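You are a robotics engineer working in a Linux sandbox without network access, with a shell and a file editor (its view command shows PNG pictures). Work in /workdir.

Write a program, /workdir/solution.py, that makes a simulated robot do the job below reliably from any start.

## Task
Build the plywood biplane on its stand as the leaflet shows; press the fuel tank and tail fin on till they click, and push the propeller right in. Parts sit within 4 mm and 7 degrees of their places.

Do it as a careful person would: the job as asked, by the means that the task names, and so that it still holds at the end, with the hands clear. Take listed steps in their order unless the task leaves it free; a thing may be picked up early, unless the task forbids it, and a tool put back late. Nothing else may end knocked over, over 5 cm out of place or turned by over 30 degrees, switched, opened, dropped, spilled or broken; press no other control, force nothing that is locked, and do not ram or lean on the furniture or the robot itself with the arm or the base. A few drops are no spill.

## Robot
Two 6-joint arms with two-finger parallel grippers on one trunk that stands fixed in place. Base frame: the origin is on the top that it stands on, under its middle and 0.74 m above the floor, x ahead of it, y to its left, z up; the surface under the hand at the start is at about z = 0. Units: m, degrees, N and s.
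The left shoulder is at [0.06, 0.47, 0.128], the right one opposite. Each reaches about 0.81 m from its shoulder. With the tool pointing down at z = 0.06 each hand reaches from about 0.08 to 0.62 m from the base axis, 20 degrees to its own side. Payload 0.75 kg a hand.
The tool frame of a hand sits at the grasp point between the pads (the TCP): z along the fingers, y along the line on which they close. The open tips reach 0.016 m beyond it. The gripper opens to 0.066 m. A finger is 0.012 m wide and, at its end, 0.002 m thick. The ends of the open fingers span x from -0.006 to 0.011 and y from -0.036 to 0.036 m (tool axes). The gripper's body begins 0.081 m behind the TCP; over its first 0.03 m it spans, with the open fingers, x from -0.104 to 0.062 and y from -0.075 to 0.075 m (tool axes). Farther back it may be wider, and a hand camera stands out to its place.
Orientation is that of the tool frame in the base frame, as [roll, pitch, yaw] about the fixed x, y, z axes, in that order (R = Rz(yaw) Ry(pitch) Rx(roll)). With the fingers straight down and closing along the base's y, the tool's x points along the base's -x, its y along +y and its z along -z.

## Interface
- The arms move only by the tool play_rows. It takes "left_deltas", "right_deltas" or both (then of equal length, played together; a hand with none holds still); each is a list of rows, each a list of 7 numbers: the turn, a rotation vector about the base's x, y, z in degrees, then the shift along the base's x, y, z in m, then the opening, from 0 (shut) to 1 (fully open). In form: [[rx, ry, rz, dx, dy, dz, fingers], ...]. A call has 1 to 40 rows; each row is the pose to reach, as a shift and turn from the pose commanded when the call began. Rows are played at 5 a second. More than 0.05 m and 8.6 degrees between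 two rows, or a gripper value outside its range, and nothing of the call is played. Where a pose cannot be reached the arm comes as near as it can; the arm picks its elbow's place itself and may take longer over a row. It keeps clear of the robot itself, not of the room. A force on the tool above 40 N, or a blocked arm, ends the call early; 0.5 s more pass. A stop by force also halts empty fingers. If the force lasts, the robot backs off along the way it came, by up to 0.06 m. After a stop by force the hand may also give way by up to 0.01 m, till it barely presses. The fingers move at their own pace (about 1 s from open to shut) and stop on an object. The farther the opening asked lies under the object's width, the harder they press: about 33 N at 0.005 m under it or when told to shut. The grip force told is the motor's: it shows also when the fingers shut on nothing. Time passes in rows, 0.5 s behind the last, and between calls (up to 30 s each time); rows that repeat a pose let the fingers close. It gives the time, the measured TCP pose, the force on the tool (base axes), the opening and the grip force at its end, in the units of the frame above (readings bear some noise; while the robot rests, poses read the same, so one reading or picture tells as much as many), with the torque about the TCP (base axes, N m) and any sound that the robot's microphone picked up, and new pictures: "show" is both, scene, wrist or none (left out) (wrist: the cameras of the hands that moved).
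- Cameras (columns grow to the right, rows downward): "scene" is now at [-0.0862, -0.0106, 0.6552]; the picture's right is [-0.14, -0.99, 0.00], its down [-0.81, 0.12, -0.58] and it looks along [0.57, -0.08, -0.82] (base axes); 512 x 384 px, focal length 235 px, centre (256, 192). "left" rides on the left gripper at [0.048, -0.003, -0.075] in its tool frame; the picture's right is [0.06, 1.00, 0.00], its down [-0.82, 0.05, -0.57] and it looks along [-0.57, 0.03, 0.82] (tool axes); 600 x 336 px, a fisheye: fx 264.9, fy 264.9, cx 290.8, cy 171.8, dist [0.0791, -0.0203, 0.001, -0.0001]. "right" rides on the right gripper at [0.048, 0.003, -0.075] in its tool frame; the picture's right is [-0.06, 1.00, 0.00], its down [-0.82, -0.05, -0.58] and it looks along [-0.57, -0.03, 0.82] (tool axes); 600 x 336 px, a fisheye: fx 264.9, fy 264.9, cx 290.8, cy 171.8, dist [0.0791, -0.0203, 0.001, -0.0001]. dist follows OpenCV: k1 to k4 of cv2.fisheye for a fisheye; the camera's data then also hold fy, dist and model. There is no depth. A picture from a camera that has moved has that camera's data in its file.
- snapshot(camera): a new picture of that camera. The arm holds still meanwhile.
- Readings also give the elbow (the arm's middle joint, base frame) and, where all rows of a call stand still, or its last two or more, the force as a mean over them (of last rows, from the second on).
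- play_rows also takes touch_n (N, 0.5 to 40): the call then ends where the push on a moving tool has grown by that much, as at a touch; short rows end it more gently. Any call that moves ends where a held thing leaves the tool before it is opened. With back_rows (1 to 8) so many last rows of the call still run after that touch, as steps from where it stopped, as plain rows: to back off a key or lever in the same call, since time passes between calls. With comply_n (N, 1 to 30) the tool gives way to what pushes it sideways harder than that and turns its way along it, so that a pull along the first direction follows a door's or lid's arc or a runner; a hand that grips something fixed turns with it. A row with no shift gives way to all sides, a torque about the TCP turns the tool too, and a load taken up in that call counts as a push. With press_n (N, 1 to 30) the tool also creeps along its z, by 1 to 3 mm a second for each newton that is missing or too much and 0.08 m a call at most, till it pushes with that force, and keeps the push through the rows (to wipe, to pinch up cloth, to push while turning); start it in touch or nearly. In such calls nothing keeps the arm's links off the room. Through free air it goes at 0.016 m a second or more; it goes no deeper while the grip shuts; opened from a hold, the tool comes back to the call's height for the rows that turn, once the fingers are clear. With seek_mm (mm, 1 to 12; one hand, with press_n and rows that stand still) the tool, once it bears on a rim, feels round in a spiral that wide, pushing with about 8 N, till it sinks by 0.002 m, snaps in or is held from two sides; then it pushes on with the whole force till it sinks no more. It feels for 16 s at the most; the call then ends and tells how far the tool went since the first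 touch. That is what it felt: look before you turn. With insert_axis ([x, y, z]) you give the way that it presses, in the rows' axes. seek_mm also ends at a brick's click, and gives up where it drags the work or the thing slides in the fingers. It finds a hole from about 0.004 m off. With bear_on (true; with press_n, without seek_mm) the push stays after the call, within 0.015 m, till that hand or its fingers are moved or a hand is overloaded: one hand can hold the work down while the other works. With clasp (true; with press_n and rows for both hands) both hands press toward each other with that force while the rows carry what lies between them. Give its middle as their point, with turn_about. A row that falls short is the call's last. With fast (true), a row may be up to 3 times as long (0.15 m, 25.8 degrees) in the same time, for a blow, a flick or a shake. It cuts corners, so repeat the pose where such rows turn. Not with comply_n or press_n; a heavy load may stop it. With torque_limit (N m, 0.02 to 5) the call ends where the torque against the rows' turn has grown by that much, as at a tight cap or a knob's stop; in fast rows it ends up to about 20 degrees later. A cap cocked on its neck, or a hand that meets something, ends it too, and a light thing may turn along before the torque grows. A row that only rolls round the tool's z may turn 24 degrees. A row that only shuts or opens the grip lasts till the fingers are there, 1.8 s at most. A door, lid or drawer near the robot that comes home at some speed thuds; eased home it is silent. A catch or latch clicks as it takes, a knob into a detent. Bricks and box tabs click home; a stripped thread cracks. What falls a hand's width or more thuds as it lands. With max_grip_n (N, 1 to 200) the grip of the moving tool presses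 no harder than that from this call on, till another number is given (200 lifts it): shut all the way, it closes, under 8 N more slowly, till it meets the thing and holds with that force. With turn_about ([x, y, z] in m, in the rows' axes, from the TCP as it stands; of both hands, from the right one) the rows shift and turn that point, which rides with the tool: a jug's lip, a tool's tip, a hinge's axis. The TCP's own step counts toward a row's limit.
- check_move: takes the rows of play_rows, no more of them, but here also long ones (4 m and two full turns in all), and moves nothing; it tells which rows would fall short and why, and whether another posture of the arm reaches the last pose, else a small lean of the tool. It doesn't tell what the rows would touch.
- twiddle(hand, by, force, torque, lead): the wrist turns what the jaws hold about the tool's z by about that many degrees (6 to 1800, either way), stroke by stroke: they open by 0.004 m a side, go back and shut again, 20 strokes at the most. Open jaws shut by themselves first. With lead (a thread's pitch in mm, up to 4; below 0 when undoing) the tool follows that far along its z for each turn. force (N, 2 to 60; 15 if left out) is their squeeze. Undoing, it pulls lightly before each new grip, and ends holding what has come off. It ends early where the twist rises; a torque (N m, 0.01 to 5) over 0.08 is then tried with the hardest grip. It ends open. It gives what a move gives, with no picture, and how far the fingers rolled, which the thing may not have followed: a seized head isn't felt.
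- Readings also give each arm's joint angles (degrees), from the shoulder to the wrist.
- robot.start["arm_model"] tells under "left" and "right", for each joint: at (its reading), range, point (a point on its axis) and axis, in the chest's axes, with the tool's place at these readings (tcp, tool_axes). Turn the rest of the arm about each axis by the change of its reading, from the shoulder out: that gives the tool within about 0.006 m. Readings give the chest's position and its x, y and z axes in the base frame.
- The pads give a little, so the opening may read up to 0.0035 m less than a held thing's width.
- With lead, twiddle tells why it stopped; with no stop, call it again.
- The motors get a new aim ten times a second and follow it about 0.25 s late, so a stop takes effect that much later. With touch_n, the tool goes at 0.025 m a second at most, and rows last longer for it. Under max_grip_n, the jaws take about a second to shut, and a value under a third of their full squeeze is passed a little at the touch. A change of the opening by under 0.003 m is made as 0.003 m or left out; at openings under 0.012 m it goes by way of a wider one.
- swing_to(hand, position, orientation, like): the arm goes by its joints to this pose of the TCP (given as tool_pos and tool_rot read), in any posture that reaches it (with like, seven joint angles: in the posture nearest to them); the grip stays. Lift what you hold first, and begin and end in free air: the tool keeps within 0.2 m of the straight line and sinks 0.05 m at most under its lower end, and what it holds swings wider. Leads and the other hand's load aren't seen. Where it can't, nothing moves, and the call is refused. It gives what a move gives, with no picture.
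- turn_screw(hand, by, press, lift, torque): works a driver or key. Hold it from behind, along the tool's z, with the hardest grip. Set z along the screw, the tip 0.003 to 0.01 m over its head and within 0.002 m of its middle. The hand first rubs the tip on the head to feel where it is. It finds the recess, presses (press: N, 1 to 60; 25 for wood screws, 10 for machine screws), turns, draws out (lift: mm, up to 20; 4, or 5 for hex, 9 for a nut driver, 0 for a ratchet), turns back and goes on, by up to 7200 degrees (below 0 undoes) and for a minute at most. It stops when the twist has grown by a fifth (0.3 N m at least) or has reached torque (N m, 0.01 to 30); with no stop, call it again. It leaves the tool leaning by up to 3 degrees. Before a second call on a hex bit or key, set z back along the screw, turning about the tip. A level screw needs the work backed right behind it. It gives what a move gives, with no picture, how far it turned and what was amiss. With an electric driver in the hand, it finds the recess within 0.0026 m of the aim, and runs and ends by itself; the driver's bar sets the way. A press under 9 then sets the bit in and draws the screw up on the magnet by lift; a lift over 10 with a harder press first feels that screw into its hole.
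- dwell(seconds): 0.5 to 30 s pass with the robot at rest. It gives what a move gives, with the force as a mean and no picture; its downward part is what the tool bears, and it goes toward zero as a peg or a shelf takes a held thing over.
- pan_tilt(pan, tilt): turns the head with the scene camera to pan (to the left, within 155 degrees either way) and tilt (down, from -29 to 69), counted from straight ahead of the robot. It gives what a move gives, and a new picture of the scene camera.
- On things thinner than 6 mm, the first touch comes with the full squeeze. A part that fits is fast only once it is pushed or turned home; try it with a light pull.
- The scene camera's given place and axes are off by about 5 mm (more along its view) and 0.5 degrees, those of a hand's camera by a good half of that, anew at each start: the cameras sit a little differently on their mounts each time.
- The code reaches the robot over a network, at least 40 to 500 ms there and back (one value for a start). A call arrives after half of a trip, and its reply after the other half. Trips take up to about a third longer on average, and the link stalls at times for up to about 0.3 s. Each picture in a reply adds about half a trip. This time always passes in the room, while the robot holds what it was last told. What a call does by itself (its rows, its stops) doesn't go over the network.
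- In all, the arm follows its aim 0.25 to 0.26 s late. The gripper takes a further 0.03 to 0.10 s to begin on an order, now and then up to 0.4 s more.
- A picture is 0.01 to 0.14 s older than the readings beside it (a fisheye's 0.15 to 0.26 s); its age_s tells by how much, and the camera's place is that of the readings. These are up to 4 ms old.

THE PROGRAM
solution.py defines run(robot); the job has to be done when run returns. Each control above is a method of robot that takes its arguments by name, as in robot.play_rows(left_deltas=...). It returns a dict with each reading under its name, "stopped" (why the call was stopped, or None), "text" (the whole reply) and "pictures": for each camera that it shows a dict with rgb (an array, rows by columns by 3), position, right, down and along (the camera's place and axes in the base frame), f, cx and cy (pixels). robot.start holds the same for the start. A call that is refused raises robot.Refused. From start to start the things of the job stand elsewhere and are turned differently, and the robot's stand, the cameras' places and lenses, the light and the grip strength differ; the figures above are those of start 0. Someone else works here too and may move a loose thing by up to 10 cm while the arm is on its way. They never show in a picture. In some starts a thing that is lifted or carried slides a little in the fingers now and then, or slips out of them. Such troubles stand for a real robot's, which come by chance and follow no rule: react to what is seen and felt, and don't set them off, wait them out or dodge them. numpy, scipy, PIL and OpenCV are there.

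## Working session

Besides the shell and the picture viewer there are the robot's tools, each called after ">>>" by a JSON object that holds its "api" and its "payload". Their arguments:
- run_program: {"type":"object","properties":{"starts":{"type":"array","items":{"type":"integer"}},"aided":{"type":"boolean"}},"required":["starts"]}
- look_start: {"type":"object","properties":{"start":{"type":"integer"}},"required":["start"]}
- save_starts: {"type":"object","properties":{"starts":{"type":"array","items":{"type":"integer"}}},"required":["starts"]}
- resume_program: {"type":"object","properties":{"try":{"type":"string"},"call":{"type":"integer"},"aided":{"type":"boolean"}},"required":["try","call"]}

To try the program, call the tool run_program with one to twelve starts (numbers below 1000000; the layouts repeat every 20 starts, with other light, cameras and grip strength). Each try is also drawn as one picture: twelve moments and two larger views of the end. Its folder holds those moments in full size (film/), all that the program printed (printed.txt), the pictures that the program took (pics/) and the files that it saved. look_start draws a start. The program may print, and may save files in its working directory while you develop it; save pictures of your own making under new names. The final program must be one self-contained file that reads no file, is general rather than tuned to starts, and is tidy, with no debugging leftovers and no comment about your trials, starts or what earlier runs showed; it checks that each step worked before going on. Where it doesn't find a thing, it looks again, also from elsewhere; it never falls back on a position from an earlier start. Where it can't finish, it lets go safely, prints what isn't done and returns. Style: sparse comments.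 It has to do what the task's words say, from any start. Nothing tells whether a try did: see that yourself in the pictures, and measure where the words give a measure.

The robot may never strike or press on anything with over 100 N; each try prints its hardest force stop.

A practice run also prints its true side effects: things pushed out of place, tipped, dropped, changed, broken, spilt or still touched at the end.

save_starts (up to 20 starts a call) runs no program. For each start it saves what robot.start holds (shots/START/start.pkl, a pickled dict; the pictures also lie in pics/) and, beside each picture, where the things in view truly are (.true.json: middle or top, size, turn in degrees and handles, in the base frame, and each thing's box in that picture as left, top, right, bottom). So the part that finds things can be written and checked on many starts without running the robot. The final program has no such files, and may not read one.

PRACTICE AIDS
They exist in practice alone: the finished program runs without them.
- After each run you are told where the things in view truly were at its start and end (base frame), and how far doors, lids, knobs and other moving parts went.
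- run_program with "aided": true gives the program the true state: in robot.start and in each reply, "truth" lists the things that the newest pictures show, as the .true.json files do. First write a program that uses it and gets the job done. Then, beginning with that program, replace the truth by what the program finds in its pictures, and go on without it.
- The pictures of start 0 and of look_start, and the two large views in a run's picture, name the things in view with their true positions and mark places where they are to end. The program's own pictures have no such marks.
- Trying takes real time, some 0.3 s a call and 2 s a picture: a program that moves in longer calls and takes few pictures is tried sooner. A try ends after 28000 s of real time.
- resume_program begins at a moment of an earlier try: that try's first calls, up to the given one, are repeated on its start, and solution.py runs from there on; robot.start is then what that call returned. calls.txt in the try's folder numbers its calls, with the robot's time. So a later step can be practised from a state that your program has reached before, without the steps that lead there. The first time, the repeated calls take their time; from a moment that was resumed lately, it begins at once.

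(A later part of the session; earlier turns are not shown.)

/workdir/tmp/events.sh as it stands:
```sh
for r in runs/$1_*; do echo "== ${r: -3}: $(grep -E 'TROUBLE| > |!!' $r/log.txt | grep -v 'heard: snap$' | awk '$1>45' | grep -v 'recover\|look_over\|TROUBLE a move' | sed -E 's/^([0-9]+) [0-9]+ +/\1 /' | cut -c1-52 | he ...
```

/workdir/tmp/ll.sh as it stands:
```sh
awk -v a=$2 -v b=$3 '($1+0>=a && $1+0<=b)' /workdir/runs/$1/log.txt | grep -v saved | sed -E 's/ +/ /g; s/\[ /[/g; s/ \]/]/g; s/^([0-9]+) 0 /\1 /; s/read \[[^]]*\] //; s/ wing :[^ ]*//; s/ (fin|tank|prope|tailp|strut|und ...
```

>>> {"api": "run_program", "payload": {"starts": [389,390,391,392,393,394,395,396,397,398,399,400]}}

```text
start 389: the program ran to its end; ended at 1053 s after 474 calls; force stops 0; side effects: none; picture: runs/062_start389/film.png
truly, at the start (base frame, m): biplane stand middle [0.295, -0.093, 0.041], turned -166.0 degrees; undercarriage middle [0.28, -0.281, 0.04], turned -93.0 degrees; lower wing middle [0.274, 0.274, 0.028], turned -66.0 degrees; fuselage middle [0.377, -0.336, 0.051], turned 177.0 degrees; wing strut middle [0.278, -0.363, 0.036], turned -93.0 degrees; wing strut middle [0.276, -0.401, 0.036], turned -93.0 degrees; upper wing middle [0.34, 0.304, 0.028], turned -66.0 degrees; tailplane middle [0.179, 0.311, 0.028], turned -66.0 degrees; propeller middle [0.29, -0.438, 0.043], turned -3.0 degrees; fuel tank middle [0.359, 0.067, 0.007], turned 67.0 degrees; tail fin middle [0.242, 0.053, 0.006], turned 68.0 degrees; wing parts board middle [0.278, 0.276, 0.013], turned -66.0 degrees; biplane leaflet middle [0.59, -0.081, 0.133], turned -86.0 degrees; fuselage parts board middle [0.325, -0.349, 0.025], turned -93.0 degrees
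truly, at the end (base frame, m): biplane stand middle [0.295, -0.093, 0.041], turned -166.0 degrees; undercarriage middle [0.289, -0.068, 0.043], turned 14.0 degrees; lower wing middle [0.289, -0.068, 0.063], turned -167.0 degrees; fuselage middle [0.295, -0.096, 0.101], turned -167.0 degrees; wing strut middle [0.212, -0.086, 0.092], turned 13.0 degrees; wing strut middle [0.364, -0.05, 0.092], turned -167.0 degrees; upper wing middle [0.289, -0.068, 0.121], turned -167.0 degrees; tailplane middle [0.31, -0.163, 0.095], turned -168.0 degrees; propeller middle [0.278, -0.02, 0.086], turned -166.0 degrees; fuel tank middle [0.289, -0.068, 0.131], turned 13.0 degrees; tail fin middle [0.31, -0.164, 0.12], turned -167.0 degrees; fuselage parts board middle [0.324, -0.349, 0.025], turned -93.0 degrees; wing parts board middle [0.278, 0.276, 0.013], turned -66.0 degrees; biplane leaflet middle [0.59, -0.081, 0.133], turned -86.0 degrees
done 10

start 390: the program ran to its end; ended at 1127 s after 470 calls; force stops 0; side effects: none; picture: runs/062_start390/film.png
truly, at the start (base frame, m): biplane stand middle [0.301, -0.08, 0.041], turned -122.0 degrees; undercarriage middle [0.302, -0.284, 0.04], turned -91.0 degrees; lower wing middle [0.327, 0.207, 0.028], turned -95.0 degrees; fuselage middle [0.358, -0.539, 0.035], turned -101.0 degrees; wing strut middle [0.302, -0.366, 0.036], turned -91.0 degrees; wing strut middle [0.301, -0.404, 0.036], turned -91.0 degrees; upper wing middle [0.399, 0.201, 0.028], turned -95.0 degrees; tailplane middle [0.262, 0.285, 0.028], turned -95.0 degrees; propeller middle [0.317, -0.441, 0.043], turned -1.0 degrees; fuel tank middle [0.161, 0.301, 0.007], turned 143.0 degrees; tail fin middle [0.177, 0.168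, 0.006], turned 131.0 degrees; wing parts board middle [0.332, 0.207, 0.013], turned -95.0 degrees; biplane leaflet middle [0.576, -0.013, 0.133], turned -89.0 degrees; fuselage parts board middle [0.348, -0.351, 0.025], turned -91.0 degrees
truly, at the end (base frame, m): biplane stand middle [0.3, -0.08, 0.041], turned -122.0 degrees; undercarriage middle [0.278, -0.066, 0.043], turned 58.0 degrees; lower wing middle [0.278, -0.066, 0.063], turned -122.0 degrees; fuselage middle [0.303, -0.082, 0.101], turned -122.0 degrees; wing strut middle [0.236, -0.132, 0.092], turned 57.0 degrees; wing strut middle [0.32, -0.001, 0.092], turned -123.0 degrees; upper wing middle [0.279, -0.066, 0.121], turned -122.0 degrees; tailplane middle [0.36, -0.118, 0.095], turned -122.0 degrees; propeller middle [0.237, -0.04, 0.086], turned -122.0 degrees; fuel tank middle [0.278, -0.066, 0.131], turned -123.0 degrees; tail fin middle [0.362, -0.119, 0.12], turned -122.0 degrees; fuselage parts board middle [0.348, -0.351, 0.025], turned -91.0 degrees; wing parts board middle [0.332, 0.207, 0.013], turned -95.0 degrees; biplane leaflet middle [0.576, -0.013, 0.133], turned -89.0 degrees
done 10

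start 391: the program ran to its end; ended at 1031 s after 448 calls; force stops 0; side effects: none; picture: runs/062_start391/film.png
truly, at the start (base frame, m): biplane stand middle [0.25, -0.059, 0.041], turned 41.0 degrees; undercarriage middle [0.237, -0.274, 0.04], turned -89.0 degrees; lower wing middle [0.278, 0.279, 0.028], turned -89.0 degrees; fuselage middle [0.122, -0.28, 0.035], turned -22.0 degrees; wing strut middle [0.241, -0.356, 0.036], turned -89.0 degrees; wing strut middle [0.241, -0.394, 0.036], turned -89.0 degrees; upper wing middle [0.351, 0.28, 0.028], turned -89.0 degrees; tailplane middle [0.206, 0.35, 0.028], turned -89.0 degrees; propeller middle [0.258, -0.43, 0.043], turned 1.0 degrees; fuel tank middle [0.11, 0.3, 0.007], turned -13.0 degrees; tail fin middle [0.133, 0.154, 0.006], turned -50.0 degrees; wing parts board middle [0.283, 0.279, 0.013], turned -89.0 degrees; biplane leaflet middle [0.52, -0.042, 0.133], turned -86.0 degrees; fuselage parts board middle [0.286, -0.339, 0.025], turned -89.0 degrees
truly, at the end (base frame, m): biplane stand middle [0.249, -0.06, 0.041], turned 41.0 degrees; undercarriage middle [0.266, -0.08, 0.043], turned 41.0 degrees; lower wing middle [0.266, -0.08, 0.063], turned -138.0 degrees; fuselage middle [0.247, -0.059, 0.101], turned 42.0 degrees; wing strut middle [0.324, -0.028, 0.092], turned 42.0 degrees; wing strut middle [0.208, -0.132, 0.092], turned -138.0 degrees; upper wing middle [0.266, -0.08, 0.121], turned 42.0 degrees; tailplane middle [0.201, -0.007, 0.095], turned 42.0 degrees; propeller middle [0.299, -0.117, 0.086], turned 42.0 degrees; fuel tank middle [0.266, -0.08, 0.131], turned -139.0 degrees; tail fin middle [0.2, -0.006, 0.12], turned 42.0 degrees;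 fuselage parts board middle [0.286, -0.339, 0.025], turned -89.0 degrees; wing parts board middle [0.283, 0.279, 0.013], turned -89.0 degrees; biplane leaflet middle [0.52, -0.042, 0.133], turned -86.0 degrees
done 10

start 392: the program ran to its end; ended at 961 s after 412 calls; force stops 0; side effects: none; picture: runs/062_start392/film.png
truly, at the start (base frame, m): biplane stand middle [0.292, 0.022, 0.041], turned 15.0 degrees; undercarriage middle [0.288, -0.18, 0.04], turned -87.0 degrees; lower wing middle [0.336, 0.332, 0.028], turned -92.0 degrees; fuselage middle [0.391, -0.225, 0.051], turned -177.0 degrees; wing strut middle [0.295, -0.262, 0.036], turned -87.0 degrees; wing strut middle [0.297, -0.3, 0.036], turned -87.0 degrees; upper wing middle [0.409, 0.33, 0.028], turned -92.0 degrees; tailplane middle [0.267, 0.406, 0.028], turned -92.0 degrees; propeller middle [0.315, -0.336, 0.043], turned 3.0 degrees; fuel tank middle [0.197, 0.368, 0.007], turned -17.0 degrees; tail fin middle [0.231, 0.185, 0.006], turned 16.0 degrees; wing parts board middle [0.341, 0.332, 0.013], turned -92.0 degrees; biplane leaflet middle [0.591, 0.094, 0.133], turned -96.0 degrees; fuselage parts board middle [0.34, -0.244, 0.025], turned -87.0 degrees
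truly, at the end (base frame, m): biplane stand middle [0.291, 0.02, 0.041], turned 14.0 degrees; undercarriage middle [0.297, -0.005, 0.043], turned 14.0 degrees; lower wing middle [0.297, -0.005, 0.063], turned 14.0 degrees; fuselage middle [0.29, 0.023, 0.101], turned 14.0 degrees; wing strut middle [0.373, 0.014, 0.092], turned 14.0 degrees; wing strut middle [0.222, -0.024, 0.092], turned -166.0 degrees; upper wing middle [0.297, -0.005, 0.121], turned 14.0 degrees; tailplane middle [0.274, 0.09, 0.095], turned 14.0 degrees; propeller middle [0.308, -0.053, 0.086], turned 14.0 degrees; fuel tank middle [0.297, -0.005, 0.131], turned -166.0 degrees; tail fin middle [0.274, 0.091, 0.12], turned 15.0 degrees; wing parts board middle [0.341, 0.332, 0.013], turned -92.0 degrees; fuselage parts board middle [0.337, -0.245, 0.025], turned -87.0 degrees; biplane leaflet middle [0.591, 0.094, 0.133], turned -96.0 degrees
done 10

start 393: the program ran to its end; ended at 987 s after 462 calls; force stops 0; side effects: none; picture: runs/062_start393/film.png
truly, at the start (base frame, m): biplane stand middle [0.297, -0.028, 0.041], turned 56.0 degrees; undercarriage middle [0.091, -0.233, 0.036], turned -2.0 degrees; lower wing middle [0.275, 0.259, 0.028], turned -84.0 degrees; fuselage middle [0.295, -0.169, 0.035], turned 88.0 degrees; wing strut middle [0.258, -0.365, 0.036], turned -85.0 degrees; wing strut middle [0.262, -0.403, 0.036], turned -85.0 degrees; upper wing middle [0.347, 0.266, 0.028], turned -84.0 degrees; tailplane middle [0.197, 0.323, 0.028], turned -84.0 degrees; propeller middle [0.281, -0.438, 0.043], turned 5.0 degrees; fuel tank middle [0.131, 0.131, 0.007], turned -84.0 degrees; tail fin middle [0.276, 0.114, 0.006], turned 35.0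 degrees; wing parts board middle [0.28, 0.259, 0.013], turned -84.0 degrees; fuselage parts board middle [0.303, -0.345, 0.025], turned -85.0 degrees; biplane leaflet middle [0.562, -0.054, 0.133], turned -92.0 degrees
truly, at the end (base frame, m): biplane stand middle [0.297, -0.028, 0.041], turned 55.0 degrees; undercarriage middle [0.318, -0.043, 0.043], turned 55.0 degrees; lower wing middle [0.318, -0.043, 0.063], turned -124.0 degrees; fuselage middle [0.294, -0.027, 0.101], turned 55.0 degrees; wing strut middle [0.362, 0.021, 0.092], turned -124.0 degrees; wing strut middle [0.274, -0.108, 0.092], turned -124.0 degrees; upper wing middle [0.318, -0.043, 0.121], turned -124.0 degrees; tailplane middle [0.239, 0.013, 0.095], turned 55.0 degrees; propeller middle [0.358, -0.072, 0.086], turned 55.0 degrees; fuel tank middle [0.318, -0.043, 0.131], turned -125.0 degrees; tail fin middle [0.237, 0.014, 0.12], turned 54.0 degrees; fuselage parts board middle [0.302, -0.345, 0.025], turned -85.0 degrees; wing parts board middle [0.28, 0.259, 0.013], turned -84.0 degrees; biplane leaflet middle [0.562, -0.054, 0.133], turned -92.0 degrees
done 10

start 394: the program ran to its end; ended at 3904 s after 1150 calls; force stops 0; side effects: none; picture: runs/062_start394/film.png
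truly, at the start (base frame, m): biplane stand middle [0.344, 0.059, 0.041], turned 41.0 degrees; undercarriage middle [0.303, -0.155, 0.04], turned -91.0 degrees; lower wing middle [0.339, 0.333, 0.028], turned -82.0 degrees; fuselage middle [0.402, -0.206, 0.051], turned 179.0 degrees; wing strut middle [0.304, -0.237, 0.036], turned -91.0 degrees; wing strut middle [0.303, -0.275, 0.036], turned -91.0 degrees; upper wing middle [0.411, 0.343, 0.028], turned -82.0 degrees; tailplane middle [0.258, 0.394, 0.028], turned -82.0 degrees; propeller middle [0.319, -0.311, 0.043], turned -1.0 degrees; fuel tank middle [0.178, 0.278, 0.007], turned 63.0 degrees; tail fin middle [0.175, 0.191, 0.006], turned 135.0 degrees; wing parts board middle [0.344, 0.333, 0.013], turned -82.0 degrees; fuselage parts board middle [0.35, -0.221, 0.025], turned -91.0 degrees; biplane leaflet middle [0.596, 0.09, 0.133], turned -83.0 degrees
truly, at the end (base frame, m): biplane stand middle [0.337, 0.069, 0.041], turned 38.0 degrees; undercarriage middle [0.352, 0.048, 0.043], turned -142.0 degrees; lower wing middle [0.352, 0.048, 0.063], turned -142.0 degrees; fuselage middle [0.334, 0.07, 0.101], turned 39.0 degrees; wing strut middle [0.393, 0.074, 0.069], turned -50.0 degrees; wing strut middle [0.154, -0.204, 0.018], turned -123.0 degrees; upper wing middle [0.413, 0.343, 0.028], turned -82.0 degrees; tailplane middle [0.26, 0.394, 0.028], turned -82.0 degrees; propeller middle [0.318, -0.312, 0.043], turned -1.0 degrees; fuel tank middle [0.178, 0.278, 0.007], turned 63.0 degrees; tail fin middle [0.175, 0.191, 0.006], turned 135.0 degrees; wing parts board middle [0.346, 0.333, 0.013], turned -82.0 degrees; fuselage parts board middle [0.349, -0.222, 0.025], turned -91.0 degrees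; biplane leaflet middle [0.596, 0.09, 0.133], turned -83.0 degrees
art, 3)
    ~~~~~~~~~~~~^^^^^^^^^^^^^^^^^^^^^^
  File "/workdir/src/i_job.py", line 689, in persist
    raise Trouble('giving up on the %s' % thing.name)
a_kin.Trouble: giving up on the undercarriage

done 0

start 395: the program ran to its end; ended at 1418 s after 572 calls; force stops 0; side effects: none; picture: runs/062_start395/film.png
truly, at the start (base frame, m): biplane stand middle [0.286, -0.029, 0.041], turned -94.0 degrees; undercarriage middle [0.249, -0.239, 0.04], turned -98.0 degrees; lower wing middle [0.264, 0.243, 0.028], turned -84.0 degrees; fuselage middle [0.34, -0.303, 0.051], turned 172.0 degrees; wing strut middle [0.239, -0.321, 0.036], turned -98.0 degrees; wing strut middle [0.233, -0.358, 0.036], turned -98.0 degrees; upper wing middle [0.336, 0.25, 0.028], turned -84.0 degrees; tailplane middle [0.186, 0.307, 0.028], turned -84.0 degrees; propeller middle [0.244, -0.397, 0.043], turned -8.0 degrees; fuel tank middle [0.159, 0.171, 0.018], turned 98.0 degrees; tail fin middle [0.261, 0.086, 0.006], turned -31.0 degrees; biplane leaflet middle [0.539, 0.001, 0.133], turned -96.0 degrees; wing parts board middle [0.268, 0.243, 0.013], turned -84.0 degrees; fuselage parts board middle [0.287, -0.311, 0.025], turned -98.0 degrees
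truly, at the end (base frame, m): biplane stand middle [0.286, -0.031, 0.041], turned -93.0 degrees; undercarriage middle [0.26, -0.029, 0.043], turned -93.0 degrees; lower wing middle [0.26, -0.029, 0.063], turned -93.0 degrees; fuselage middle [0.288, -0.031, 0.101], turned -94.0 degrees; wing strut middle [0.255, -0.107, 0.092], turned -93.0 degrees; wing strut middle [0.264, 0.048, 0.092], turned -93.0 degrees; upper wing middle [0.26, -0.029, 0.121], turned 87.0 degrees; tailplane middle [0.357, -0.036, 0.095], turned -94.0 degrees; propeller middle [0.21, -0.026, 0.086], turned -95.0 degrees; fuel tank middle [0.26, -0.029, 0.131], turned -94.0 degrees; tail fin middle [0.358, -0.036, 0.12], turned -94.0 degrees; fuselage parts board middle [0.285, -0.311, 0.025], turned -98.0 degrees; wing parts board middle [0.268, 0.244, 0.013], turned -84.0 degrees; biplane leaflet middle [0.539, 0.001, 0.133], turned -96.0 degrees
done 10

start 396: the program ran to its end; ended at 1305 s after 547 calls; force stops 0; side effects: none; picture: runs/062_start396/film.png
truly, at the start (base frame, m): biplane stand middle [0.324, 0.061, 0.041], turned -117.0 degrees; undercarriage middle [0.277, -0.122, 0.04], turned -94.0 degrees; lower wing middle [0.297, 0.391, 0.028], turned -79.0 degrees; fuselage middle [0.373, -0.179, 0.051], turned 176.0 degrees; wing strut middle [0.273, -0.204, 0.036], turned -94.0 degrees; wing strut middle [0.271, -0.242, 0.036], turned -94.0 degrees; upper wing middle [0.369, 0.405, 0.028], turned -79.0 degrees; tailplane middle [0.214, 0.448, 0.028], turned -79.0 degrees; propeller middle [0.284, -0.279, 0.043], turned -4.0 degrees; fuel tank middle [0.232, 0.356, 0.023], turned 11.0 degrees; tail fin middle [0.283, 0.232, 0.006],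 turned -81.0 degrees; fuselage parts board middle [0.32, -0.191, 0.025], turned -94.0 degrees; wing parts board middle [0.302, 0.392, 0.013], turned -79.0 degrees; biplane leaflet middle [0.602, 0.09, 0.133], turned -88.0 degrees
truly, at the end (base frame, m): biplane stand middle [0.323, 0.059, 0.041], turned -116.0 degrees; undercarriage middle [0.299, 0.07, 0.043], turned -116.0 degrees; lower wing middle [0.299, 0.07, 0.063], turned -115.0 degrees; fuselage middle [0.325, 0.057, 0.101], turned -117.0 degrees; wing strut middle [0.266, 0.0, 0.092], turned 65.0 degrees; wing strut middle [0.333, 0.141, 0.092], turned -115.0 degrees; upper wing middle [0.299, 0.07, 0.121], turned -115.0 degrees; tailplane middle [0.386, 0.027, 0.095], turned -117.0 degrees; propeller middle [0.254, 0.093, 0.086], turned -117.0 degrees; fuel tank middle [0.299, 0.07, 0.131], turned 63.0 degrees; tail fin middle [0.387, 0.026, 0.12], turned -117.0 degrees; wing parts board middle [0.302, 0.392, 0.013], turned -79.0 degrees; fuselage parts board middle [0.32, -0.189, 0.025], turned -94.0 degrees; biplane leaflet middle [0.602, 0.09, 0.133], turned -88.0 degrees
done 10

start 397: the program ran to its end; ended at 942 s after 436 calls; force stops 0; side effects: none; picture: runs/062_start397/film.png
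truly, at the start (base frame, m): biplane stand middle [0.285, 0.077, 0.041], turned 89.0 degrees; undercarriage middle [0.311, -0.128, 0.04], turned -88.0 degrees; lower wing middle [0.328, 0.439, 0.028], turned -90.0 degrees; fuselage middle [0.413, -0.175, 0.051], turned -178.0 degrees; wing strut middle [0.316, -0.21, 0.036], turned -88.0 degrees; wing strut middle [0.317, -0.248, 0.036], turned -88.0 degrees; upper wing middle [0.401, 0.439, 0.028], turned -90.0 degrees; tailplane middle [0.258, 0.512, 0.028], turned -90.0 degrees; propeller middle [0.335, -0.284, 0.043], turned 2.0 degrees; fuel tank middle [0.192, 0.434, 0.007], turned -107.0 degrees; tail fin middle [0.153, 0.268, 0.006], turned -55.0 degrees; wing parts board middle [0.333, 0.439, 0.013], turned -90.0 degrees; fuselage parts board middle [0.361, -0.192, 0.025], turned -88.0 degrees; biplane leaflet middle [0.606, 0.045, 0.133], turned -89.0 degrees
truly, at the end (base frame, m): biplane stand middle [0.283, 0.073, 0.041], turned 87.0 degrees; undercarriage middle [0.309, 0.072, 0.043], turned -93.0 degrees; lower wing middle [0.309, 0.072, 0.063], turned -93.0 degrees; fuselage middle [0.281, 0.073, 0.101], turned 89.0 degrees; wing strut middle [0.313, 0.15, 0.092], turned 87.0 degrees; wing strut middle [0.305, -0.006, 0.092], turned -93.0 degrees; upper wing middle [0.309, 0.072, 0.121], turned -93.0 degrees; tailplane middle [0.212, 0.074, 0.095], turned 89.0 degrees; propeller middle [0.359, 0.071, 0.086], turned 89.0 degrees; fuel tank middle [0.309, 0.072, 0.131], turned -91.0 degrees; tail fin middle [0.211, 0.074, 0.12], turned 90.0 degrees; wing parts board middle [0.333, 0.439, 0.013], turned -90.0 degrees; fuselage parts board middle [0.36, -0.193, 0.025], turned -88.0 degrees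; biplane leaflet middle [0.606, 0.045, 0.133], turned -89.0 degrees
done 10

start 398: the program ran to its end; ended at 1018 s after 498 calls; force stops 0; side effects: none; picture: runs/062_start398/film.png
truly, at the start (base frame, m): biplane stand middle [0.297, 0.077, 0.041], turned -100.0 degrees; undercarriage middle [0.363, -0.335, 0.036], turned 172.0 degrees; lower wing middle [0.334, 0.433, 0.028], turned -79.0 degrees; fuselage middle [0.446, 0.17, 0.035], turned 3.0 degrees; wing strut middle [0.304, -0.181, 0.036], turned -92.0 degrees; wing strut middle [0.303, -0.219, 0.036], turned -92.0 degrees; upper wing middle [0.406, 0.447, 0.028], turned -79.0 degrees; tailplane middle [0.251, 0.491, 0.028], turned -79.0 degrees; propeller middle [0.318, -0.256, 0.043], turned -2.0 degrees; fuel tank middle [0.292, 0.261, 0.007], turned 53.0 degrees; tail fin middle [0.253, 0.191, 0.006], turned -174.0 degrees; fuselage parts board middle [0.351, -0.167, 0.025], turned -92.0 degrees; wing parts board middle [0.339, 0.434, 0.013], turned -79.0 degrees; biplane leaflet middle [0.604, 0.146, 0.133], turned -93.0 degrees
truly, at the end (base frame, m): biplane stand middle [0.296, 0.076, 0.041], turned -100.0 degrees; undercarriage middle [0.271, 0.08, 0.043], turned 80.0 degrees; lower wing middle [0.271, 0.08, 0.063], turned -100.0 degrees; fuselage middle [0.299, 0.075, 0.101], turned -100.0 degrees; wing strut middle [0.257, 0.003, 0.092], turned -100.0 degrees; wing strut middle [0.284, 0.157, 0.092], turned -100.0 degrees; upper wing middle [0.271, 0.08, 0.121], turned -100.0 degrees; tailplane middle [0.366, 0.062, 0.095], turned -100.0 degrees; propeller middle [0.222, 0.089, 0.086], turned -102.0 degrees; fuel tank middle [0.271, 0.08, 0.131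], turned 80.0 degrees; tail fin middle [0.368, 0.062, 0.12], turned -101.0 degrees; wing parts board middle [0.339, 0.434, 0.013], turned -79.0 degrees; fuselage parts board middle [0.35, -0.168, 0.025], turned -92.0 degrees; biplane leaflet middle [0.604, 0.146, 0.133], turned -93.0 degrees
done 10

start 399: the program ran to its end; ended at 1403 s after 638 calls; force stops 0; side effects: none; picture: runs/062_start399/film.png
truly, at the start (base frame, m): biplane stand middle [0.278, -0.049, 0.041], turned 89.0 degrees; undercarriage middle [0.116, -0.16, 0.036], turned 63.0 degrees; lower wing middle [0.27, 0.259, 0.028], turned -58.0 degrees; fuselage middle [0.177, -0.342, 0.035], turned -178.0 degrees; wing strut middle [0.29, -0.36, 0.036], turned -88.0 degrees; wing strut middle [0.291, -0.398, 0.036], turned -88.0 degrees; upper wing middle [0.332, 0.298, 0.028], turned -58.0 degrees; tailplane middle [0.172, 0.282, 0.028], turned -58.0 degrees; propeller middle [0.308, -0.434, 0.043], turned 2.0 degrees; fuel tank middle [0.214, 0.152, 0.016], turned 87.0 degrees; tail fin middle [0.208, 0.118, 0.006], turned 121.0 degrees; wing parts board middle [0.274, 0.261, 0.013], turned -58.0 degrees; fuselage parts board middle [0.336, -0.343, 0.025], turned -88.0 degrees; biplane leaflet middle [0.616, -0.034, 0.133], turned -88.0 degrees
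truly, at the end (base frame, m): biplane stand middle [0.273, -0.074, 0.041], turned 83.0 degrees; undercarriage middle [0.299, -0.076, 0.043], turned -97.0 degrees; lower wing middle [0.299, -0.076, 0.063], turned 83.0 degrees; fuselage middle [0.271, -0.073, 0.101], turned 84.0 degrees; wing strut middle [0.308, 0.001, 0.092], turned -96.0 degrees; wing strut middle [0.29, -0.154, 0.092], turned -97.0 degrees; upper wing middle [0.299, -0.076, 0.121], turned -97.0 degrees; tailplane middle [0.203, -0.066, 0.095], turned 83.0 degrees; propeller middle [0.349, -0.082, 0.086], turned 85.0 degrees; fuel tank middle [0.299, -0.076, 0.131], turned 84.0 degrees; tail fin middle [0.201, -0.066, 0.12], turned 85.0 degrees; fuselage parts board middle [0.335, -0.343, 0.025], turned -89.0 degrees; wing parts board middle [0.274, 0.261, 0.013], turned -58.0 degrees; biplane leaflet middle [0.616, -0.034, 0.133], turned -88.0 degrees
done 10

start 400: the program ran to its end; ended at 1040 s after 458 calls; force stops 0; side effects: none; picture: runs/062_start400/film.png
truly, at the start (base frame, m): biplane stand middle [0.252, -0.013, 0.041], turned 118.0 degrees; undercarriage middle [0.281, -0.161, 0.036], turned 176.0 degrees; lower wing middle [0.275, 0.263, 0.028], turned -91.0 degrees; fuselage middle [0.29, -0.547, 0.035], turned -94.0 degrees; wing strut middle [0.247, -0.376, 0.036], turned -93.0 degrees; wing strut middle [0.244, -0.414, 0.036], turned -93.0 degrees; upper wing middle [0.348, 0.262, 0.028], turned -91.0 degrees; tailplane middle [0.206, 0.336, 0.028], turned -91.0 degrees; propeller middle [0.258, -0.452, 0.043], turned -3.0 degrees; fuel tank middle [0.135, 0.202, 0.007], turned 89.0 degrees; tail fin middle [0.203, 0.177, 0.038],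 turned -1.0 degrees; biplane leaflet middle [0.534, -0.045, 0.133], turned -93.0 degrees; wing parts board middle [0.28, 0.263, 0.013], turned -91.0 degrees; fuselage parts board middle [0.293, -0.363, 0.025], turned -93.0 degrees
truly, at the end (base frame, m): biplane stand middle [0.252, -0.015, 0.041], turned 117.0 degrees; undercarriage middle [0.275, -0.004, 0.043], turned 117.0 degrees; lower wing middle [0.275, -0.003, 0.063], turned -64.0 degrees; fuselage middle [0.25, -0.016, 0.101], turned 117.0 degrees; wing strut middle [0.24, 0.066, 0.092], turned -63.0 degrees; wing strut middle [0.31, -0.073, 0.092], turned -64.0 degrees; upper wing middle [0.275, -0.004, 0.121], turned -64.0 degrees; tailplane middle [0.188, -0.047, 0.095], turned 117.0 degrees; propeller middle [0.319, 0.019, 0.086], turned 117.0 degrees; fuel tank middle [0.275, -0.003, 0.131], turned 117.0 degrees; tail fin middle [0.187, -0.048, 0.12], turned 117.0 degrees; fuselage parts board middle [0.293, -0.363, 0.025], turned -94.0 degrees; wing parts board middle [0.281, 0.263, 0.013], turned -91.0 degrees; biplane leaflet middle [0.534, -0.045, 0.133], turned -93.0 degrees
done 10
```

```bash
cd /workdir; bash tmp/events.sh 062; echo; grep -nE 'TROUBLE| > |!!|saved' runs/062_start394/log.txt | sed -E 's/^[0-9]+://' | cut -c1-110 | awk '$1>100' | head -90
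```

```text
== 389: 253 TROUBLE the tank is not where it should be|258 > search tank|264 > drag tank|276 > towed [ 14.  79.   0.   0.   0. 122.]|438 > withdraw propeller |
== 390: 103 > withdraw lower wing |114 > withdraw lower wing |443 > centre fin 52|
== 391: 281 TROUBLE the tank is not where it should be|403 > centre fin 52|422 > press propeller (0.3,)|
== 392: 385 > centre fin 52|
== 393: 80 > move_aside fin|83 > drag fin|95 > towed [ 75. -27.   0.   0.   0.   0.]|113 > put_down left|
== 394: 50 > search fin|111 TROUBLE the undercarriage is not where it should|119 TROUBLE the undercarriage is not where it should|126 TROUBLE the undercarriage is not where it should|130 > put_down left|137 > drag lower wing|149 > towed [-47.  17.   0.   0.   0. 122.]|161 > search lower wing|180 TROUBLE the fingers did not close on the lower w|182 > search lower wing|206 TROUBLE the undercarriage is not where it should|212 TROUBLE the undercarriage is not where it should|216 > put_down left|235 !! play_rows stopped in row 14 (left hand): the |
== 395: 70 > move_aside fin|84 > put_down left|104 !! play_rows stopped in row 11 (left hand): the |105 > search lower wing|260 !! play_rows stopped in row 12 (left hand): the |266 > search upper wing|312 > press upper wing (6,)|326 TROUBLE the upper wing is not home|548 > centre fin 52|
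== 396: 187 TROUBLE the lower wing is not where it should be|383 > move_aside fin|383 > put_down left|487 > centre fin 52|504 > centre upper wing 48|523 > press propeller (0.3,)|
== 397: 245 > drag tank|256 > towed [ 14. -79.   0.   0.   0.   0.]|415 > press propeller (0.3,)|
== 398: 82 > move_aside fin|95 > put_down left|275 > press upper wing (6,)|288 TROUBLE the upper wing is not home|
== 399: 180 > withdraw strut |197 > withdraw strut |206 TROUBLE the lower wing is not where it should be|234 > withdraw strut |251 > withdraw strut |270 > withdraw strut |285 > withdraw strut |306 > withdraw strut |306 TROUBLE the strut does not go on|330 > withdraw strut |595 > centre fin 52|615 > press propeller (0.3,)|
== 400: 264 TROUBLE the tank is not where it should be|268 > search tank|426 > reseat|

111 0  TROUBLE the undercarriage is not where it should be
111 0  > recover lower wing
112 257  > look_over
119 0  TROUBLE the undercarriage is not where it should be
119 0  > recover lower wing
121 281  > look_over
126 0  TROUBLE the undercarriage is not where it should be
126 0  > recover lower wing
127 298  > look_over
130 0  > put_down left
137 0  > drag lower wing
149 372  > towed [-47.  17.   0.   0.   0. 122.]
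161 0  > search lower wing
180 472  TROUBLE the fingers did not close on the lower wing
180 472  > recover lower wing
182 476  > search lower wing
206 0  TROUBLE the undercarriage is not where it should be
206 0  > recover lower wing
207 546  > look_over
212 0  TROUBLE the undercarriage is not where it should be
212 0  > recover lower wing
213 562  > look_over
216 0  > put_down left
235 635   !! play_rows stopped in row 14 (left hand): the held thing left the tool; the commanded pose is now 
235 635  TROUBLE a move ended early: stopped in row 14 (left hand): the held thing left the tool; the commande
235 635  > recover lower wing
236 637  > search lower wing
251 0  > drag lower wing
263 709  > towed [-40. -69.   0.   0.   0. 122.]
273 0  TROUBLE the lower wing is not where it should be
273 0  > recover lower wing
277 0  > search lower wing
320 0 saved 2 call 320
338 0  TROUBLE the fuselage is not where it should be
338 0  > recover fuselage
340 887  > look_over
349 0  TROUBLE the fuselage is not where it should be
349 0  > recover fuselage
351 925  > look_over
360 0  TROUBLE the fuselage is not where it should be
360 0  > recover fuselage
363 968  > look_over
367 0  > put_down right
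374 0  > search fuselage
410 0  > drag fuselage
422 1166  > towed [ -80.    0.    0.   -0.   -0. -122.]
434 0  > search fuselage
477 0 saved 3 call 477
505 0  TROUBLE the strut has turned in the fingers
505 0  > recover strut
509 1406  > look_over
514 0  > look_over
518 0  > look_over
520 1436  > search strut
636 0  TROUBLE the strut is not to be found
636 0  > recover strut
637 1897  > search strut
694 0  > drag strut
696 0  TROUBLE the strut is not where it should be
696 0  > recover strut
699 0  > drag strut
702 0  TROUBLE the strut is not where it should be
702 0  > recover strut
706 0  > search strut
760 2370  TROUBLE the fingers did not close on the strut
760 2370  > recover strut
765 0  > drag strut
767 0  TROUBLE the strut is not where it should be
767 0  > recover strut
773 0  TROUBLE the strut is not where it should be
773 0  > recover strut
777 0  > search strut
806 0  > drag strut
809 0  TROUBLE the strut is not where it should be
809 0  > recover strut
814 0  > search strut
849 0  TROUBLE the strut is not where it should be
849 0  > recover strut
851 2624  > look_over
855 0  > put_down right
865 2683   !! play_rows left hand out of reach, approached as far as the arm can: row 2 (row 2: the arm would 
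865 2683  TROUBLE a move ended early: out of reach
865 2683  TROUBLE giving up on the strut
865 2683  > recover strut
875 0  > AUDIT FAILED fuselage [14.3 -8.3  0.2 -0.2 -0.1  0.9]
884 0  > AUDIT FAILED lower wing [-1.1 -5.1  3.7  0.7 -2.3  1. ]
890 0  > AUDIT FAILED undercarriage [ 0.  -0.4 -0.2  0.1 -0.2 -0.6]
890 0  > search undercarriage
977 0  TROUBLE the undercarriage is not to be found
977 0  > recover undercarriage
```

```bash
cd /workdir && W=190 bash tmp/ll.sh 062_start394 1 112 | grep -E 'look|TROUBLE|cal' | head -48; cat tmp/v.py | head -30
```

```text
6 look left:0.97/143 stand:0.03/71 fusel:0.84/15 upper:0.04/155
12 look right:0.89/134 stand:0.88/166 fusel:0.80/132 lower:0.85/81 fusel:0.98/45 upper:0.74/75
15 20 look stand:0.97/42 fusel:0.95/53 lower:0.95/29 upper:0.89/40
17 look right:0.95/134 *fusel:0.99/106 *under:0.93/77 *fusel:0.92/188 *strut:0.94/86 *strut:0.91/85 *prope:0.91/67
20 look left:0.84/142 stand:0.01/18 *wing :0.50/88 *lower:0.04/220 *upper:0.03/187 *tailp:0.21/36
22 look left:0.84/143 *stand:0.05/240 fusel:0.14/40 fusel:0.13/71
22 > look_over
24 39 look stand:0.96/42 fusel:0.97/50
26 look *stand:0.05/204 fusel:0.20/55 fusel:0.12/89
28 48 look stand:0.96/42 fusel:0.97/50
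30 look stand:0.04/22
32 look *lower:0.84/163
34 63 look stand:0.95/42 fusel:0.98/50 lower:0.10/25
36 look stand:0.05/65 lower:0.64/298
38 look stand:0.07/121 fusel:0.39/27 lower:0.63/193 *upper:0.73/166
40 80 look stand:0.96/42 fusel:0.97/50 lower:0.09/25 upper:0.08/31
42 look stand:0.12/19 lower:0.16/61
44 look lower:0.61/139 upper:0.72/117 *tank:0.71/103
46 98 look stand:0.96/42 fusel:0.98/50 lower:0.08/26 upper:0.10/32
48 look stand:0.06/31 lower:0.81/100 upper:0.26/123
50 look stand:0.07/114 fusel:0.60/21 lower:0.40/178 upper:0.11/153 *tailp:0.80/121
52 115 look stand:0.96/42 fusel:0.97/50 lower:0.07/24 upper:0.07/34
54 look stand:0.02/44 lower:0.47/124 upper:0.65/268
56 look stand:0.06/61 fusel:0.77/25 lower:0.33/141 upper:0.31/194 *fin:0.22/119
59 look right:0.80/134 stand:0.99/167 lower:0.03/30 upper:0.04/17
62 look stand:0.11/137 fusel:0.11/38 fusel:0.16/51 *fin:0.06/134
64 look stand:0.04/194 *fin:0.84/105
67 look stand:0.95/53 fusel:0.97/99 *under:0.96/230 fusel:0.94/174
70 look *stand:0.94/155 fusel:0.96/88 *under:0.96/198 lower:0.12/23 fusel:0.95/199 upper:0.09/30
72 look *stand:0.95/160 fusel:0.97/60 *under:0.94/219 lower:0.14/23 fusel:0.93/211 upper:0.07/30
77 look *stand:0.95/133 fusel:1.00/72 *under:0.91/243 lower:0.14/24 fusel:0.94/220 upper:0.08/24
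79 look *stand:1.00/153 fusel:1.00/28 *under:0.90/242
81 look *stand:0.95/175 *under:0.86/242
83 look *stand:0.96/174 *under:0.86/245
85 look *stand:0.94/169 *under:0.87/244
88 look *stand:0.93/179 fusel:0.98/23 *under:0.88/245
90 look *stand:0.94/172 fusel:1.00/43 *under:0.87/239
92 look *stand:0.92/174 fusel:1.00/43 *under:0.86/240
96 look *stand:0.96/154 fusel:0.99/50 *under:0.91/226 upper:0.16/12
99 look stand:0.03/52 *lower:0.83/294 upper:0.66/168
102 look *stand:0.06/129 *lower:0.85/183 upper:0.70/159
104 look *stand:0.05/94 *lower:0.85/200 upper:0.62/170
109 look *stand:0.06/61 *lower:0.89/216 upper:0.65/143
111 look *stand:0.09/123 fusel:0.41/45 *under:0.00/0 *lower:0.95/215
111 TROUBLE the undercarriage is not where it should be
112 257 > look_over
# tile overlays: v.py RUN n n n ... [cCOLS] [sSCALE]
import os,sys,cv2,numpy as np,glob; sys.path.insert(0,'/workdir/tmp')
from dev import tile
run=sorted(glob.glob('/workdir/runs/'+sys.argv[1]+'*'))[0] if not sys.argv[1].startswith('/') else sys.argv[1]; A=sys.argv[2:]
A=[a if not a.isdigit() else str(min((int(f[:-4]) for f in os.listdir(run+'/ov')),key=lambda n:abs(n-int(a)+.1))) for a in A]
o={a[0]:a[1:] for a in A if not a[0].isdigit()}; sc=float(o.get('s',.7)); ims=[cv2.imread(f'{run}/ov/{a}.jpg') for a in A if a[0].isdigit()]
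if 'z' in o: x,y,w,h=map(int,o['z'].split(',')); ims=[i[y:y+h,x:x+w] for i in ims]
tile([cv2.resize(i,None,fx=sc,fy=sc,interpolation=cv2.INTER_AREA if sc<1 else cv2.INTER_CUBIC) for i in ims],int(o.get('c',2)),'/workdir/tmp/o.png')
```

```bash
cd /workdir && python3 tmp/v.py 062_start394 6 20 22 26 32 111 c2 s0.8; head -24 runs/062_start394/log.txt | cut -c1-220
```

```text
0 0  leaflet False [0. 0.]
0 0  identify stand True [327.  61.  42.] [-0.  0.  1.] z [ 0. -0.  1.]
0 0  identify wing board True [330. 331.  12.] [ 0. -0.  1.] z [0. 0. 1.]
0 0  identify fuselage board True [ 331. -214.   25.] [-0. -0.  1.] z [ 0. -0.  1.]
6 0   look left:0.97/143 stand:0.03/71 wing :0.90/33 fusel:0.84/15 upper:0.04/155
12 0   look right:0.89/134 stand:0.88/166 wing :0.14/75 fusel:0.80/132 under:0.95/109 lower:0.85/81 fusel:0.98/45 strut:0.80/50 strut:0.94/47 upper:0.74/75 prope:0.91/43
15 20   look stand:0.97/42 wing :0.99/42 fusel:0.95/53 lower:0.95/29 upper:0.89/40
15 20  leaflet True [579.  97.]
17 0   look right:0.95/134 *fusel:0.99/106 *under:0.93/77 *fusel:0.92/188 *strut:0.94/86 *strut:0.91/85 *prope:0.91/67
20 0   look left:0.84/142 stand:0.01/18 *wing :0.50/88 *lower:0.04/220 *upper:0.03/187 *tailp:0.21/36
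22 0   look left:0.84/143 *stand:0.05/240 wing :0.30/39 fusel:0.14/40 under:0.15/45 fusel:0.13/71
22 0  > look_over
24 39   look stand:0.96/42 wing :0.65/56 fusel:0.97/50
24 39  leaflet True [583. 100.]
26 0   look *stand:0.05/204 wing :0.57/48 fusel:0.20/55 fusel:0.12/89
26 0  > search lower wing
28 48   look stand:0.96/42 wing :0.66/56 fusel:0.97/50
28 48  leaflet True [583. 101.]
30 0   look stand:0.04/22 wing :0.29/209
30 0  identify lower wing True [357. 337.  42.] [-0.04 -0.07  1.  ] z [-0.1  0.   1. ]
32 0   look wing :0.27/104 *lower:0.84/163
32 0  > search upper wing
34 63   look stand:0.95/42 wing :0.64/55 fusel:0.98/50 lower:0.10/25
34 63  leaflet True [583. 100.]
```

View /workdir/tmp/o.png

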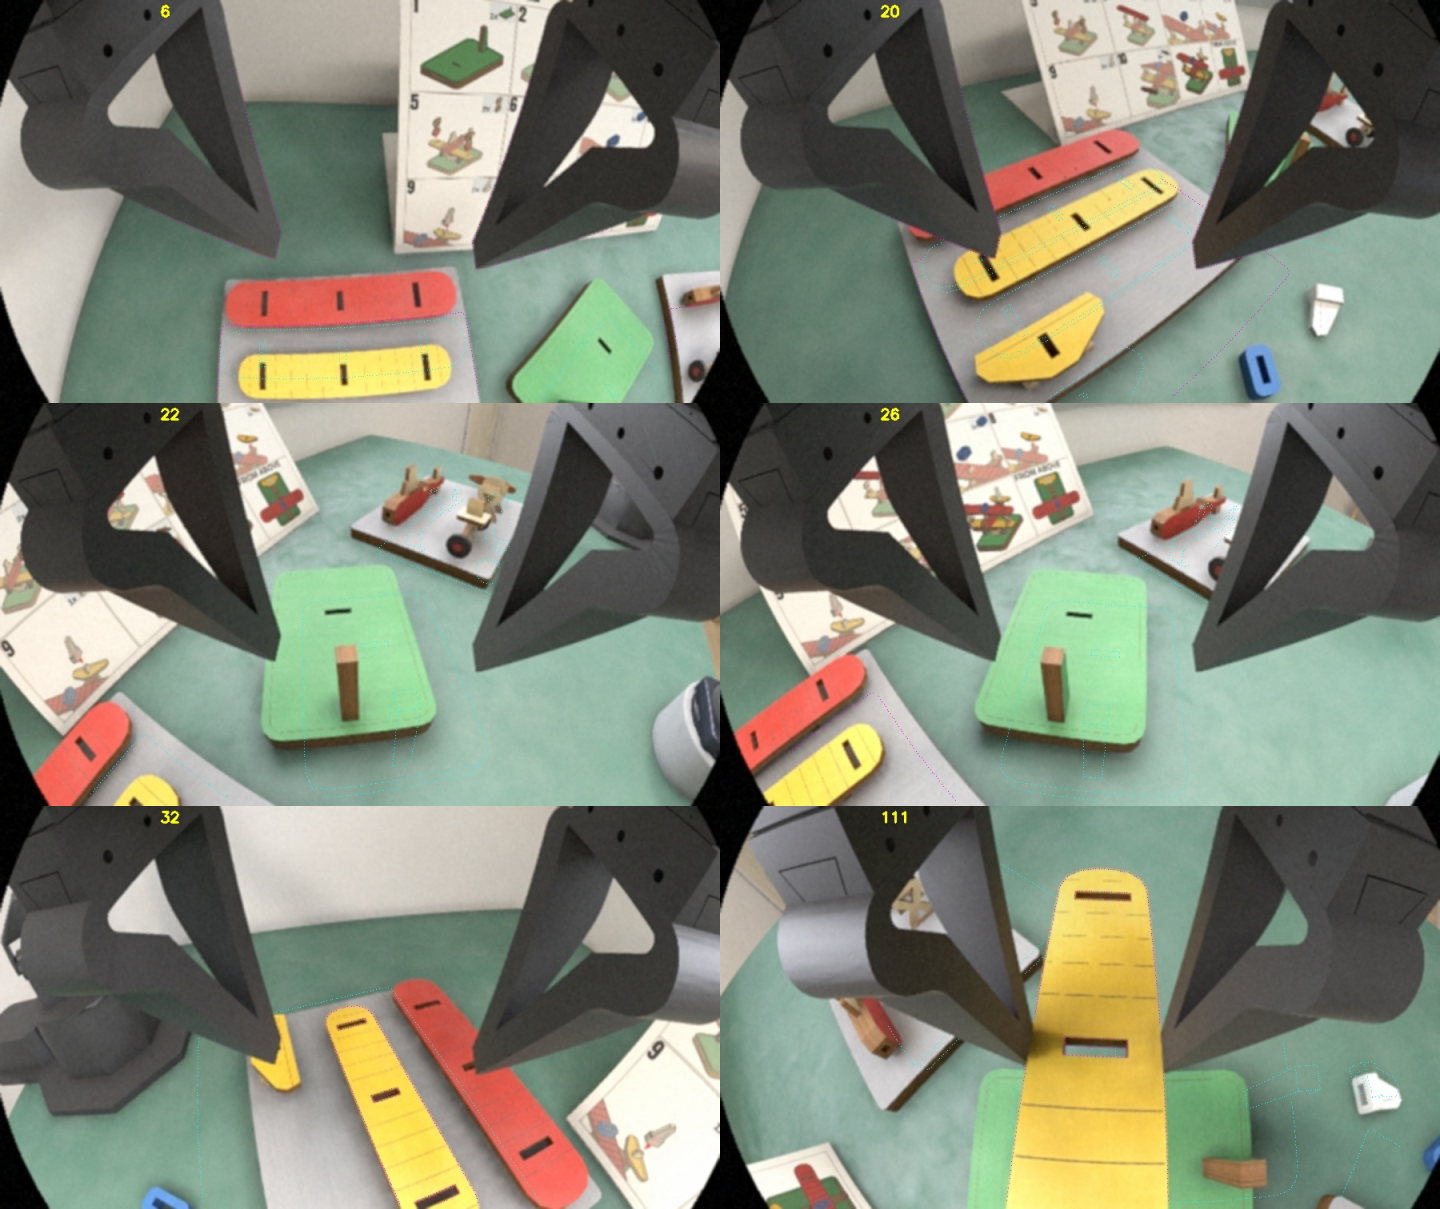

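```bash
cd /workdir && cat > tmp/first.py <<'EOF'
import glob,re,numpy as np
rows=[]
for f in sorted(glob.glob('runs/0[3-6]*/log.txt')):
    L=[l for l in open(f) if ' look ' in l][:12]
    for side in ('left','right'):
        l=next((l for l in L if f'look {side}:' in l),None)
        if not l or int(l.split()[0])>16: continue
        it=[(n,float(s),int(c)) for n,s,c in re.findall(r'([a-z ]{3,5}):([\d.]+)/(\d+)',l) if n.strip() not in('left','right')]
        tot=sum(c for *_,c in it)
        rows.append((sum(s*c for _,s,c in it)/max(tot,1),tot,f.split('/')[1],l.strip()[:170]))
rows.sort()
print(len(rows),np.percentile([r[0] for r in rows],[1,5,10,25,50]).round(2),np.percentile([r[1] for r in rows],[1,5,25,50]))
for r in rows[:16]: print('%.2f %d %s %s'%r)
EOF
python3 tmp/first.py; sed -n 1,60p tmp/devjob.py | cut -c1-190; ls tmp/rep*.py tmp/r*.py
```

```text
406 [0.5  0.56 0.6  0.73 0.8 ] [128.15 267.25 460.5  613.5 ]
0.18 274 062_start394 6 0   look left:0.97/143 stand:0.03/71 wing :0.90/33 fusel:0.84/15 upper:0.04/155
0.43 459 035_start139 6 0   look left:0.98/150 stand:0.90/86 wing :0.61/43 fusel:1.00/56 lower:0.26/81 fusel:0.03/19 upper:0.09/174
0.46 368 051_start319 6 0   look left:0.87/167 stand:0.86/92 wing :0.96/33 fusel:0.26/41 lower:0.11/117 upper:0.40/85
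0.49 137 034_start83 12 0   look right:0.93/136 fusel:1.00/57 fusel:0.12/80
0.50 259 061_start380 12 0   look right:0.95/155 stand:1.00/29 fusel:0.87/96 fusel:0.12/134
0.50 252 034_start80 12 0   look right:0.89/143 stand:1.00/35 fusel:0.90/90 fusel:0.08/127
0.50 784 031_start59 7 0   look right:0.99/153 stand:0.97/70 *fusel:0.87/158 *under:0.06/194 *fusel:0.03/167 *strut:0.94/36 *strut:0.78/73 *prope:0.93/86
0.50 243 037_start160 12 0   look right:0.91/149 stand:0.99/26 fusel:0.84/87 fusel:0.18/130
0.50 134 040_start203 12 0   look right:0.97/151 fusel:1.00/54 fusel:0.17/80
0.51 254 040_start200 12 0   look right:0.97/142 stand:1.00/37 fusel:0.92/88 fusel:0.08/129
0.51 720 046_start248 12 0   look right:0.93/159 stand:0.32/89 wing :0.81/64 fusel:0.75/86 under:0.04/96 fusel:0.10/147 strut:0.92/75 strut:0.81/61 upper:0.56/43 prope:0.98/59
0.51 238 056_start351 12 0   look right:0.91/154 stand:1.00/19 fusel:0.92/86 fusel:0.17/133
0.51 574 031_start52 10 0   look left:0.87/139 *wing :0.70/134 *lower:0.10/189 *upper:0.64/172 *tailp:0.87/79
0.51 139 054_start323 12 0   look right:0.97/144 fusel:1.00/56 fusel:0.18/83
0.52 133 035_start123 12 0   look right:0.95/145 fusel:1.00/54 fusel:0.19/79
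0.53 543 061_start379 12 0   look right:0.97/144 stand:0.48/60 fusel:0.78/114 under:0.04/23 fusel:0.06/162 strut:0.86/54 strut:0.77/65 prope:0.98/65
import sys,os,traceback,time,pickle; sys.path[:0]=['/workdir/src','/workdir/tmp']
from dev import *
import i_job
from i_job import *
from rec import *
LOG=open('log.txt','w',buffering=1); os.makedirs('ov',exist_ok=True)
ST={'n0':0,'rec':None,'cpu':0}
def say(*a):
    r=ST['rec']; print('%d'%(ST['n0']+r.n),'%.0f'%getattr(r,'last',r.start).get('t',0),*a,file=LOG)
def wrap(cls,name,after=None,before=None):
    f=getattr(cls,name)
    def g(*a,**k):
        if before: before(*a,**k)
        r=f(*a,**k)
        if after: after(r,*a,**k)
        return r
    setattr(cls,name,g)
def overlay(pic,rig,focus):
    t=time.process_time(); n=ST['n0']+ST['rec'].n
    im=draw(pic,rig.world,1.5,things=[t for t in rig.world.things if t.fit is not None or t in focus])
    cv2.putText(im,str(n),(200,20),0,.6,(0,255,255),2); cv2.imwrite('ov/%d.jpg'%n,im); ST['cpu']+=time.process_time()-t
    say('  look',' '.join('%s%s:%.2f/%d'%('*'*(t in focus),t.name[:5],t.fit.support,t.fit.count) for t in rig.world.things if t.fit is not None and (t.fit.count or t in focus)))
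wrap(Rig,'look',lambda r,rig,arm,*focus:overlay(r,rig,focus))
wrap(Rig,'look_round',lambda r,rig,*a:overlay(r,rig,()))
def called(r,rig,control,**k):
    e=extra(r) if control!='snapshot' else ''
    if r.get('stopped') or 'heard' in e or 'reach' in e or 'click' in e: say('  !!',control,e[:300])
wrap(Rig,'call',called)
wrap(Finder,'identify',lambda r,s,t,*a,**k:say(' identify',t.name,r,(t.centre()*1e3).round(0),t.pose()[2,:3].round(2),'z',t.pose()[:3,2].round(1)))
wrap(Finder,'find_leaflet',lambda r,s,p:say(' leaflet',s.leaflet.found,(s.leaflet.T[:2,3]*1e3).round()))
wrap(Planner,'plan',lambda r,s,*a:say(' plan',s.thing.name,'%.1f'%r[0],'bold'*(s.rig.boldness>0),[(a.side,round(g.width*1e3),(apply(g.T,PAD)*1e3).round().tolist(),g.T[:3,2].round(1).tolist()
wrap(Job,'take',lambda r,s,arm,t,g:say(' took',t.name,'w %.1f'%(arm.width*1e3),(between(g.T,inv(t.T))*[1e3,1e3,1e3,57,57,57]).round(1)))
def fl(r,s,*a):
    M=inv(s.job.goal(s.thing)@tilted(s.part,s.corner,s.stage[3]))@s.thing.pose()
    say('   stage',s.stage.round(1),'read',s.read.round(1),'seen',r.round(1),'rot',(rotvec(M[:3,:3])/DEG).round(1),'S',(s.job.stand.pose()[:2,3]*1e3).round(1))
wrap(Fitting,'look',fl,lambda s,*a:setattr(s,'read',s.place()))
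def err(job,t): 
    M=inv(job.stand.pose()@t.place)@t.pose(); return np.r_[(apply(M,t.shape.mid)-t.shape.mid)*1e3,rotvec(M[:3,:3])/DEG].round(1)
def save(job,tag):
    rob=job.rig.robot; job.rig.robot=None; n=ST['n0']+ST['rec'].n
    pickle.dump((n,job),open('state_%s.pkl'%tag,'wb')); job.rig.robot=rob; say('saved',tag,'call',ST['rec'].n)
def begin(robot,state=None):
    ST['rec']=robot=Rec(robot)
    if state is None: return Job(robot)
    ST['n0'],job=pickle.load(open('/workdir/runs/'+state,'rb')); job.rig.robot=robot
    for t in job.world.things: t.shape=SHAPES.get(t.name)
    if 'leaflet' in job.furniture: job.leaflet=job.furniture.pop('leaflet')
    job.rig.__dict__.setdefault('rng',np.random.default_rng(0)); job.rig.__dict__.setdefault('clicks',0); job.rig.__dict__.setdefault('boldness',0); job.__dict__.setdefault('tried',[])
    for t in job.parts: t.__dict__.setdefault('clicks',0); t.__dict__.setdefault('stuck',False); t.__dict__.setdefault('sunk',False); t.__dict__.setdefault('sided',True)
    _,job.lower_wing,job.fuselage,*job.struts,job.upper_wing,job.tank,_,job.fin,job.propeller=job.parts; job.attempt=0
    job.propeller.place=PARTS['propeller'].place.copy(); job.rig.wall=max(job.rig.wall,.565)
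    for a in job.rig.arms:
        a.adrift=True; a.command=a.tool; a.joints=list(robot.start[a.side+'_joint angles'])
    for t in job.done:
        if t.parent is not job.bearer(t): t.attach(job.bearer(t))
    return job
def auto(robot,*states):
    def far(s):
        job=pickle.load(open('/workdir/runs/'+s,'rb'))[1]; return sum(norm(a.tool[:3,3]-robot.start[a.side+'_tool_pos']) for a in job.rig.arms)
    return begin(robot,min(states,key=far))
tmp/r1.py
tmp/raw.py
tmp/reach.py
tmp/rec.py
tmp/rectify.py
tmp/rel.py
tmp/rel2.py
tmp/rel3.pyls: cannot access 'tmp/rep*.py': No such file or directory
```

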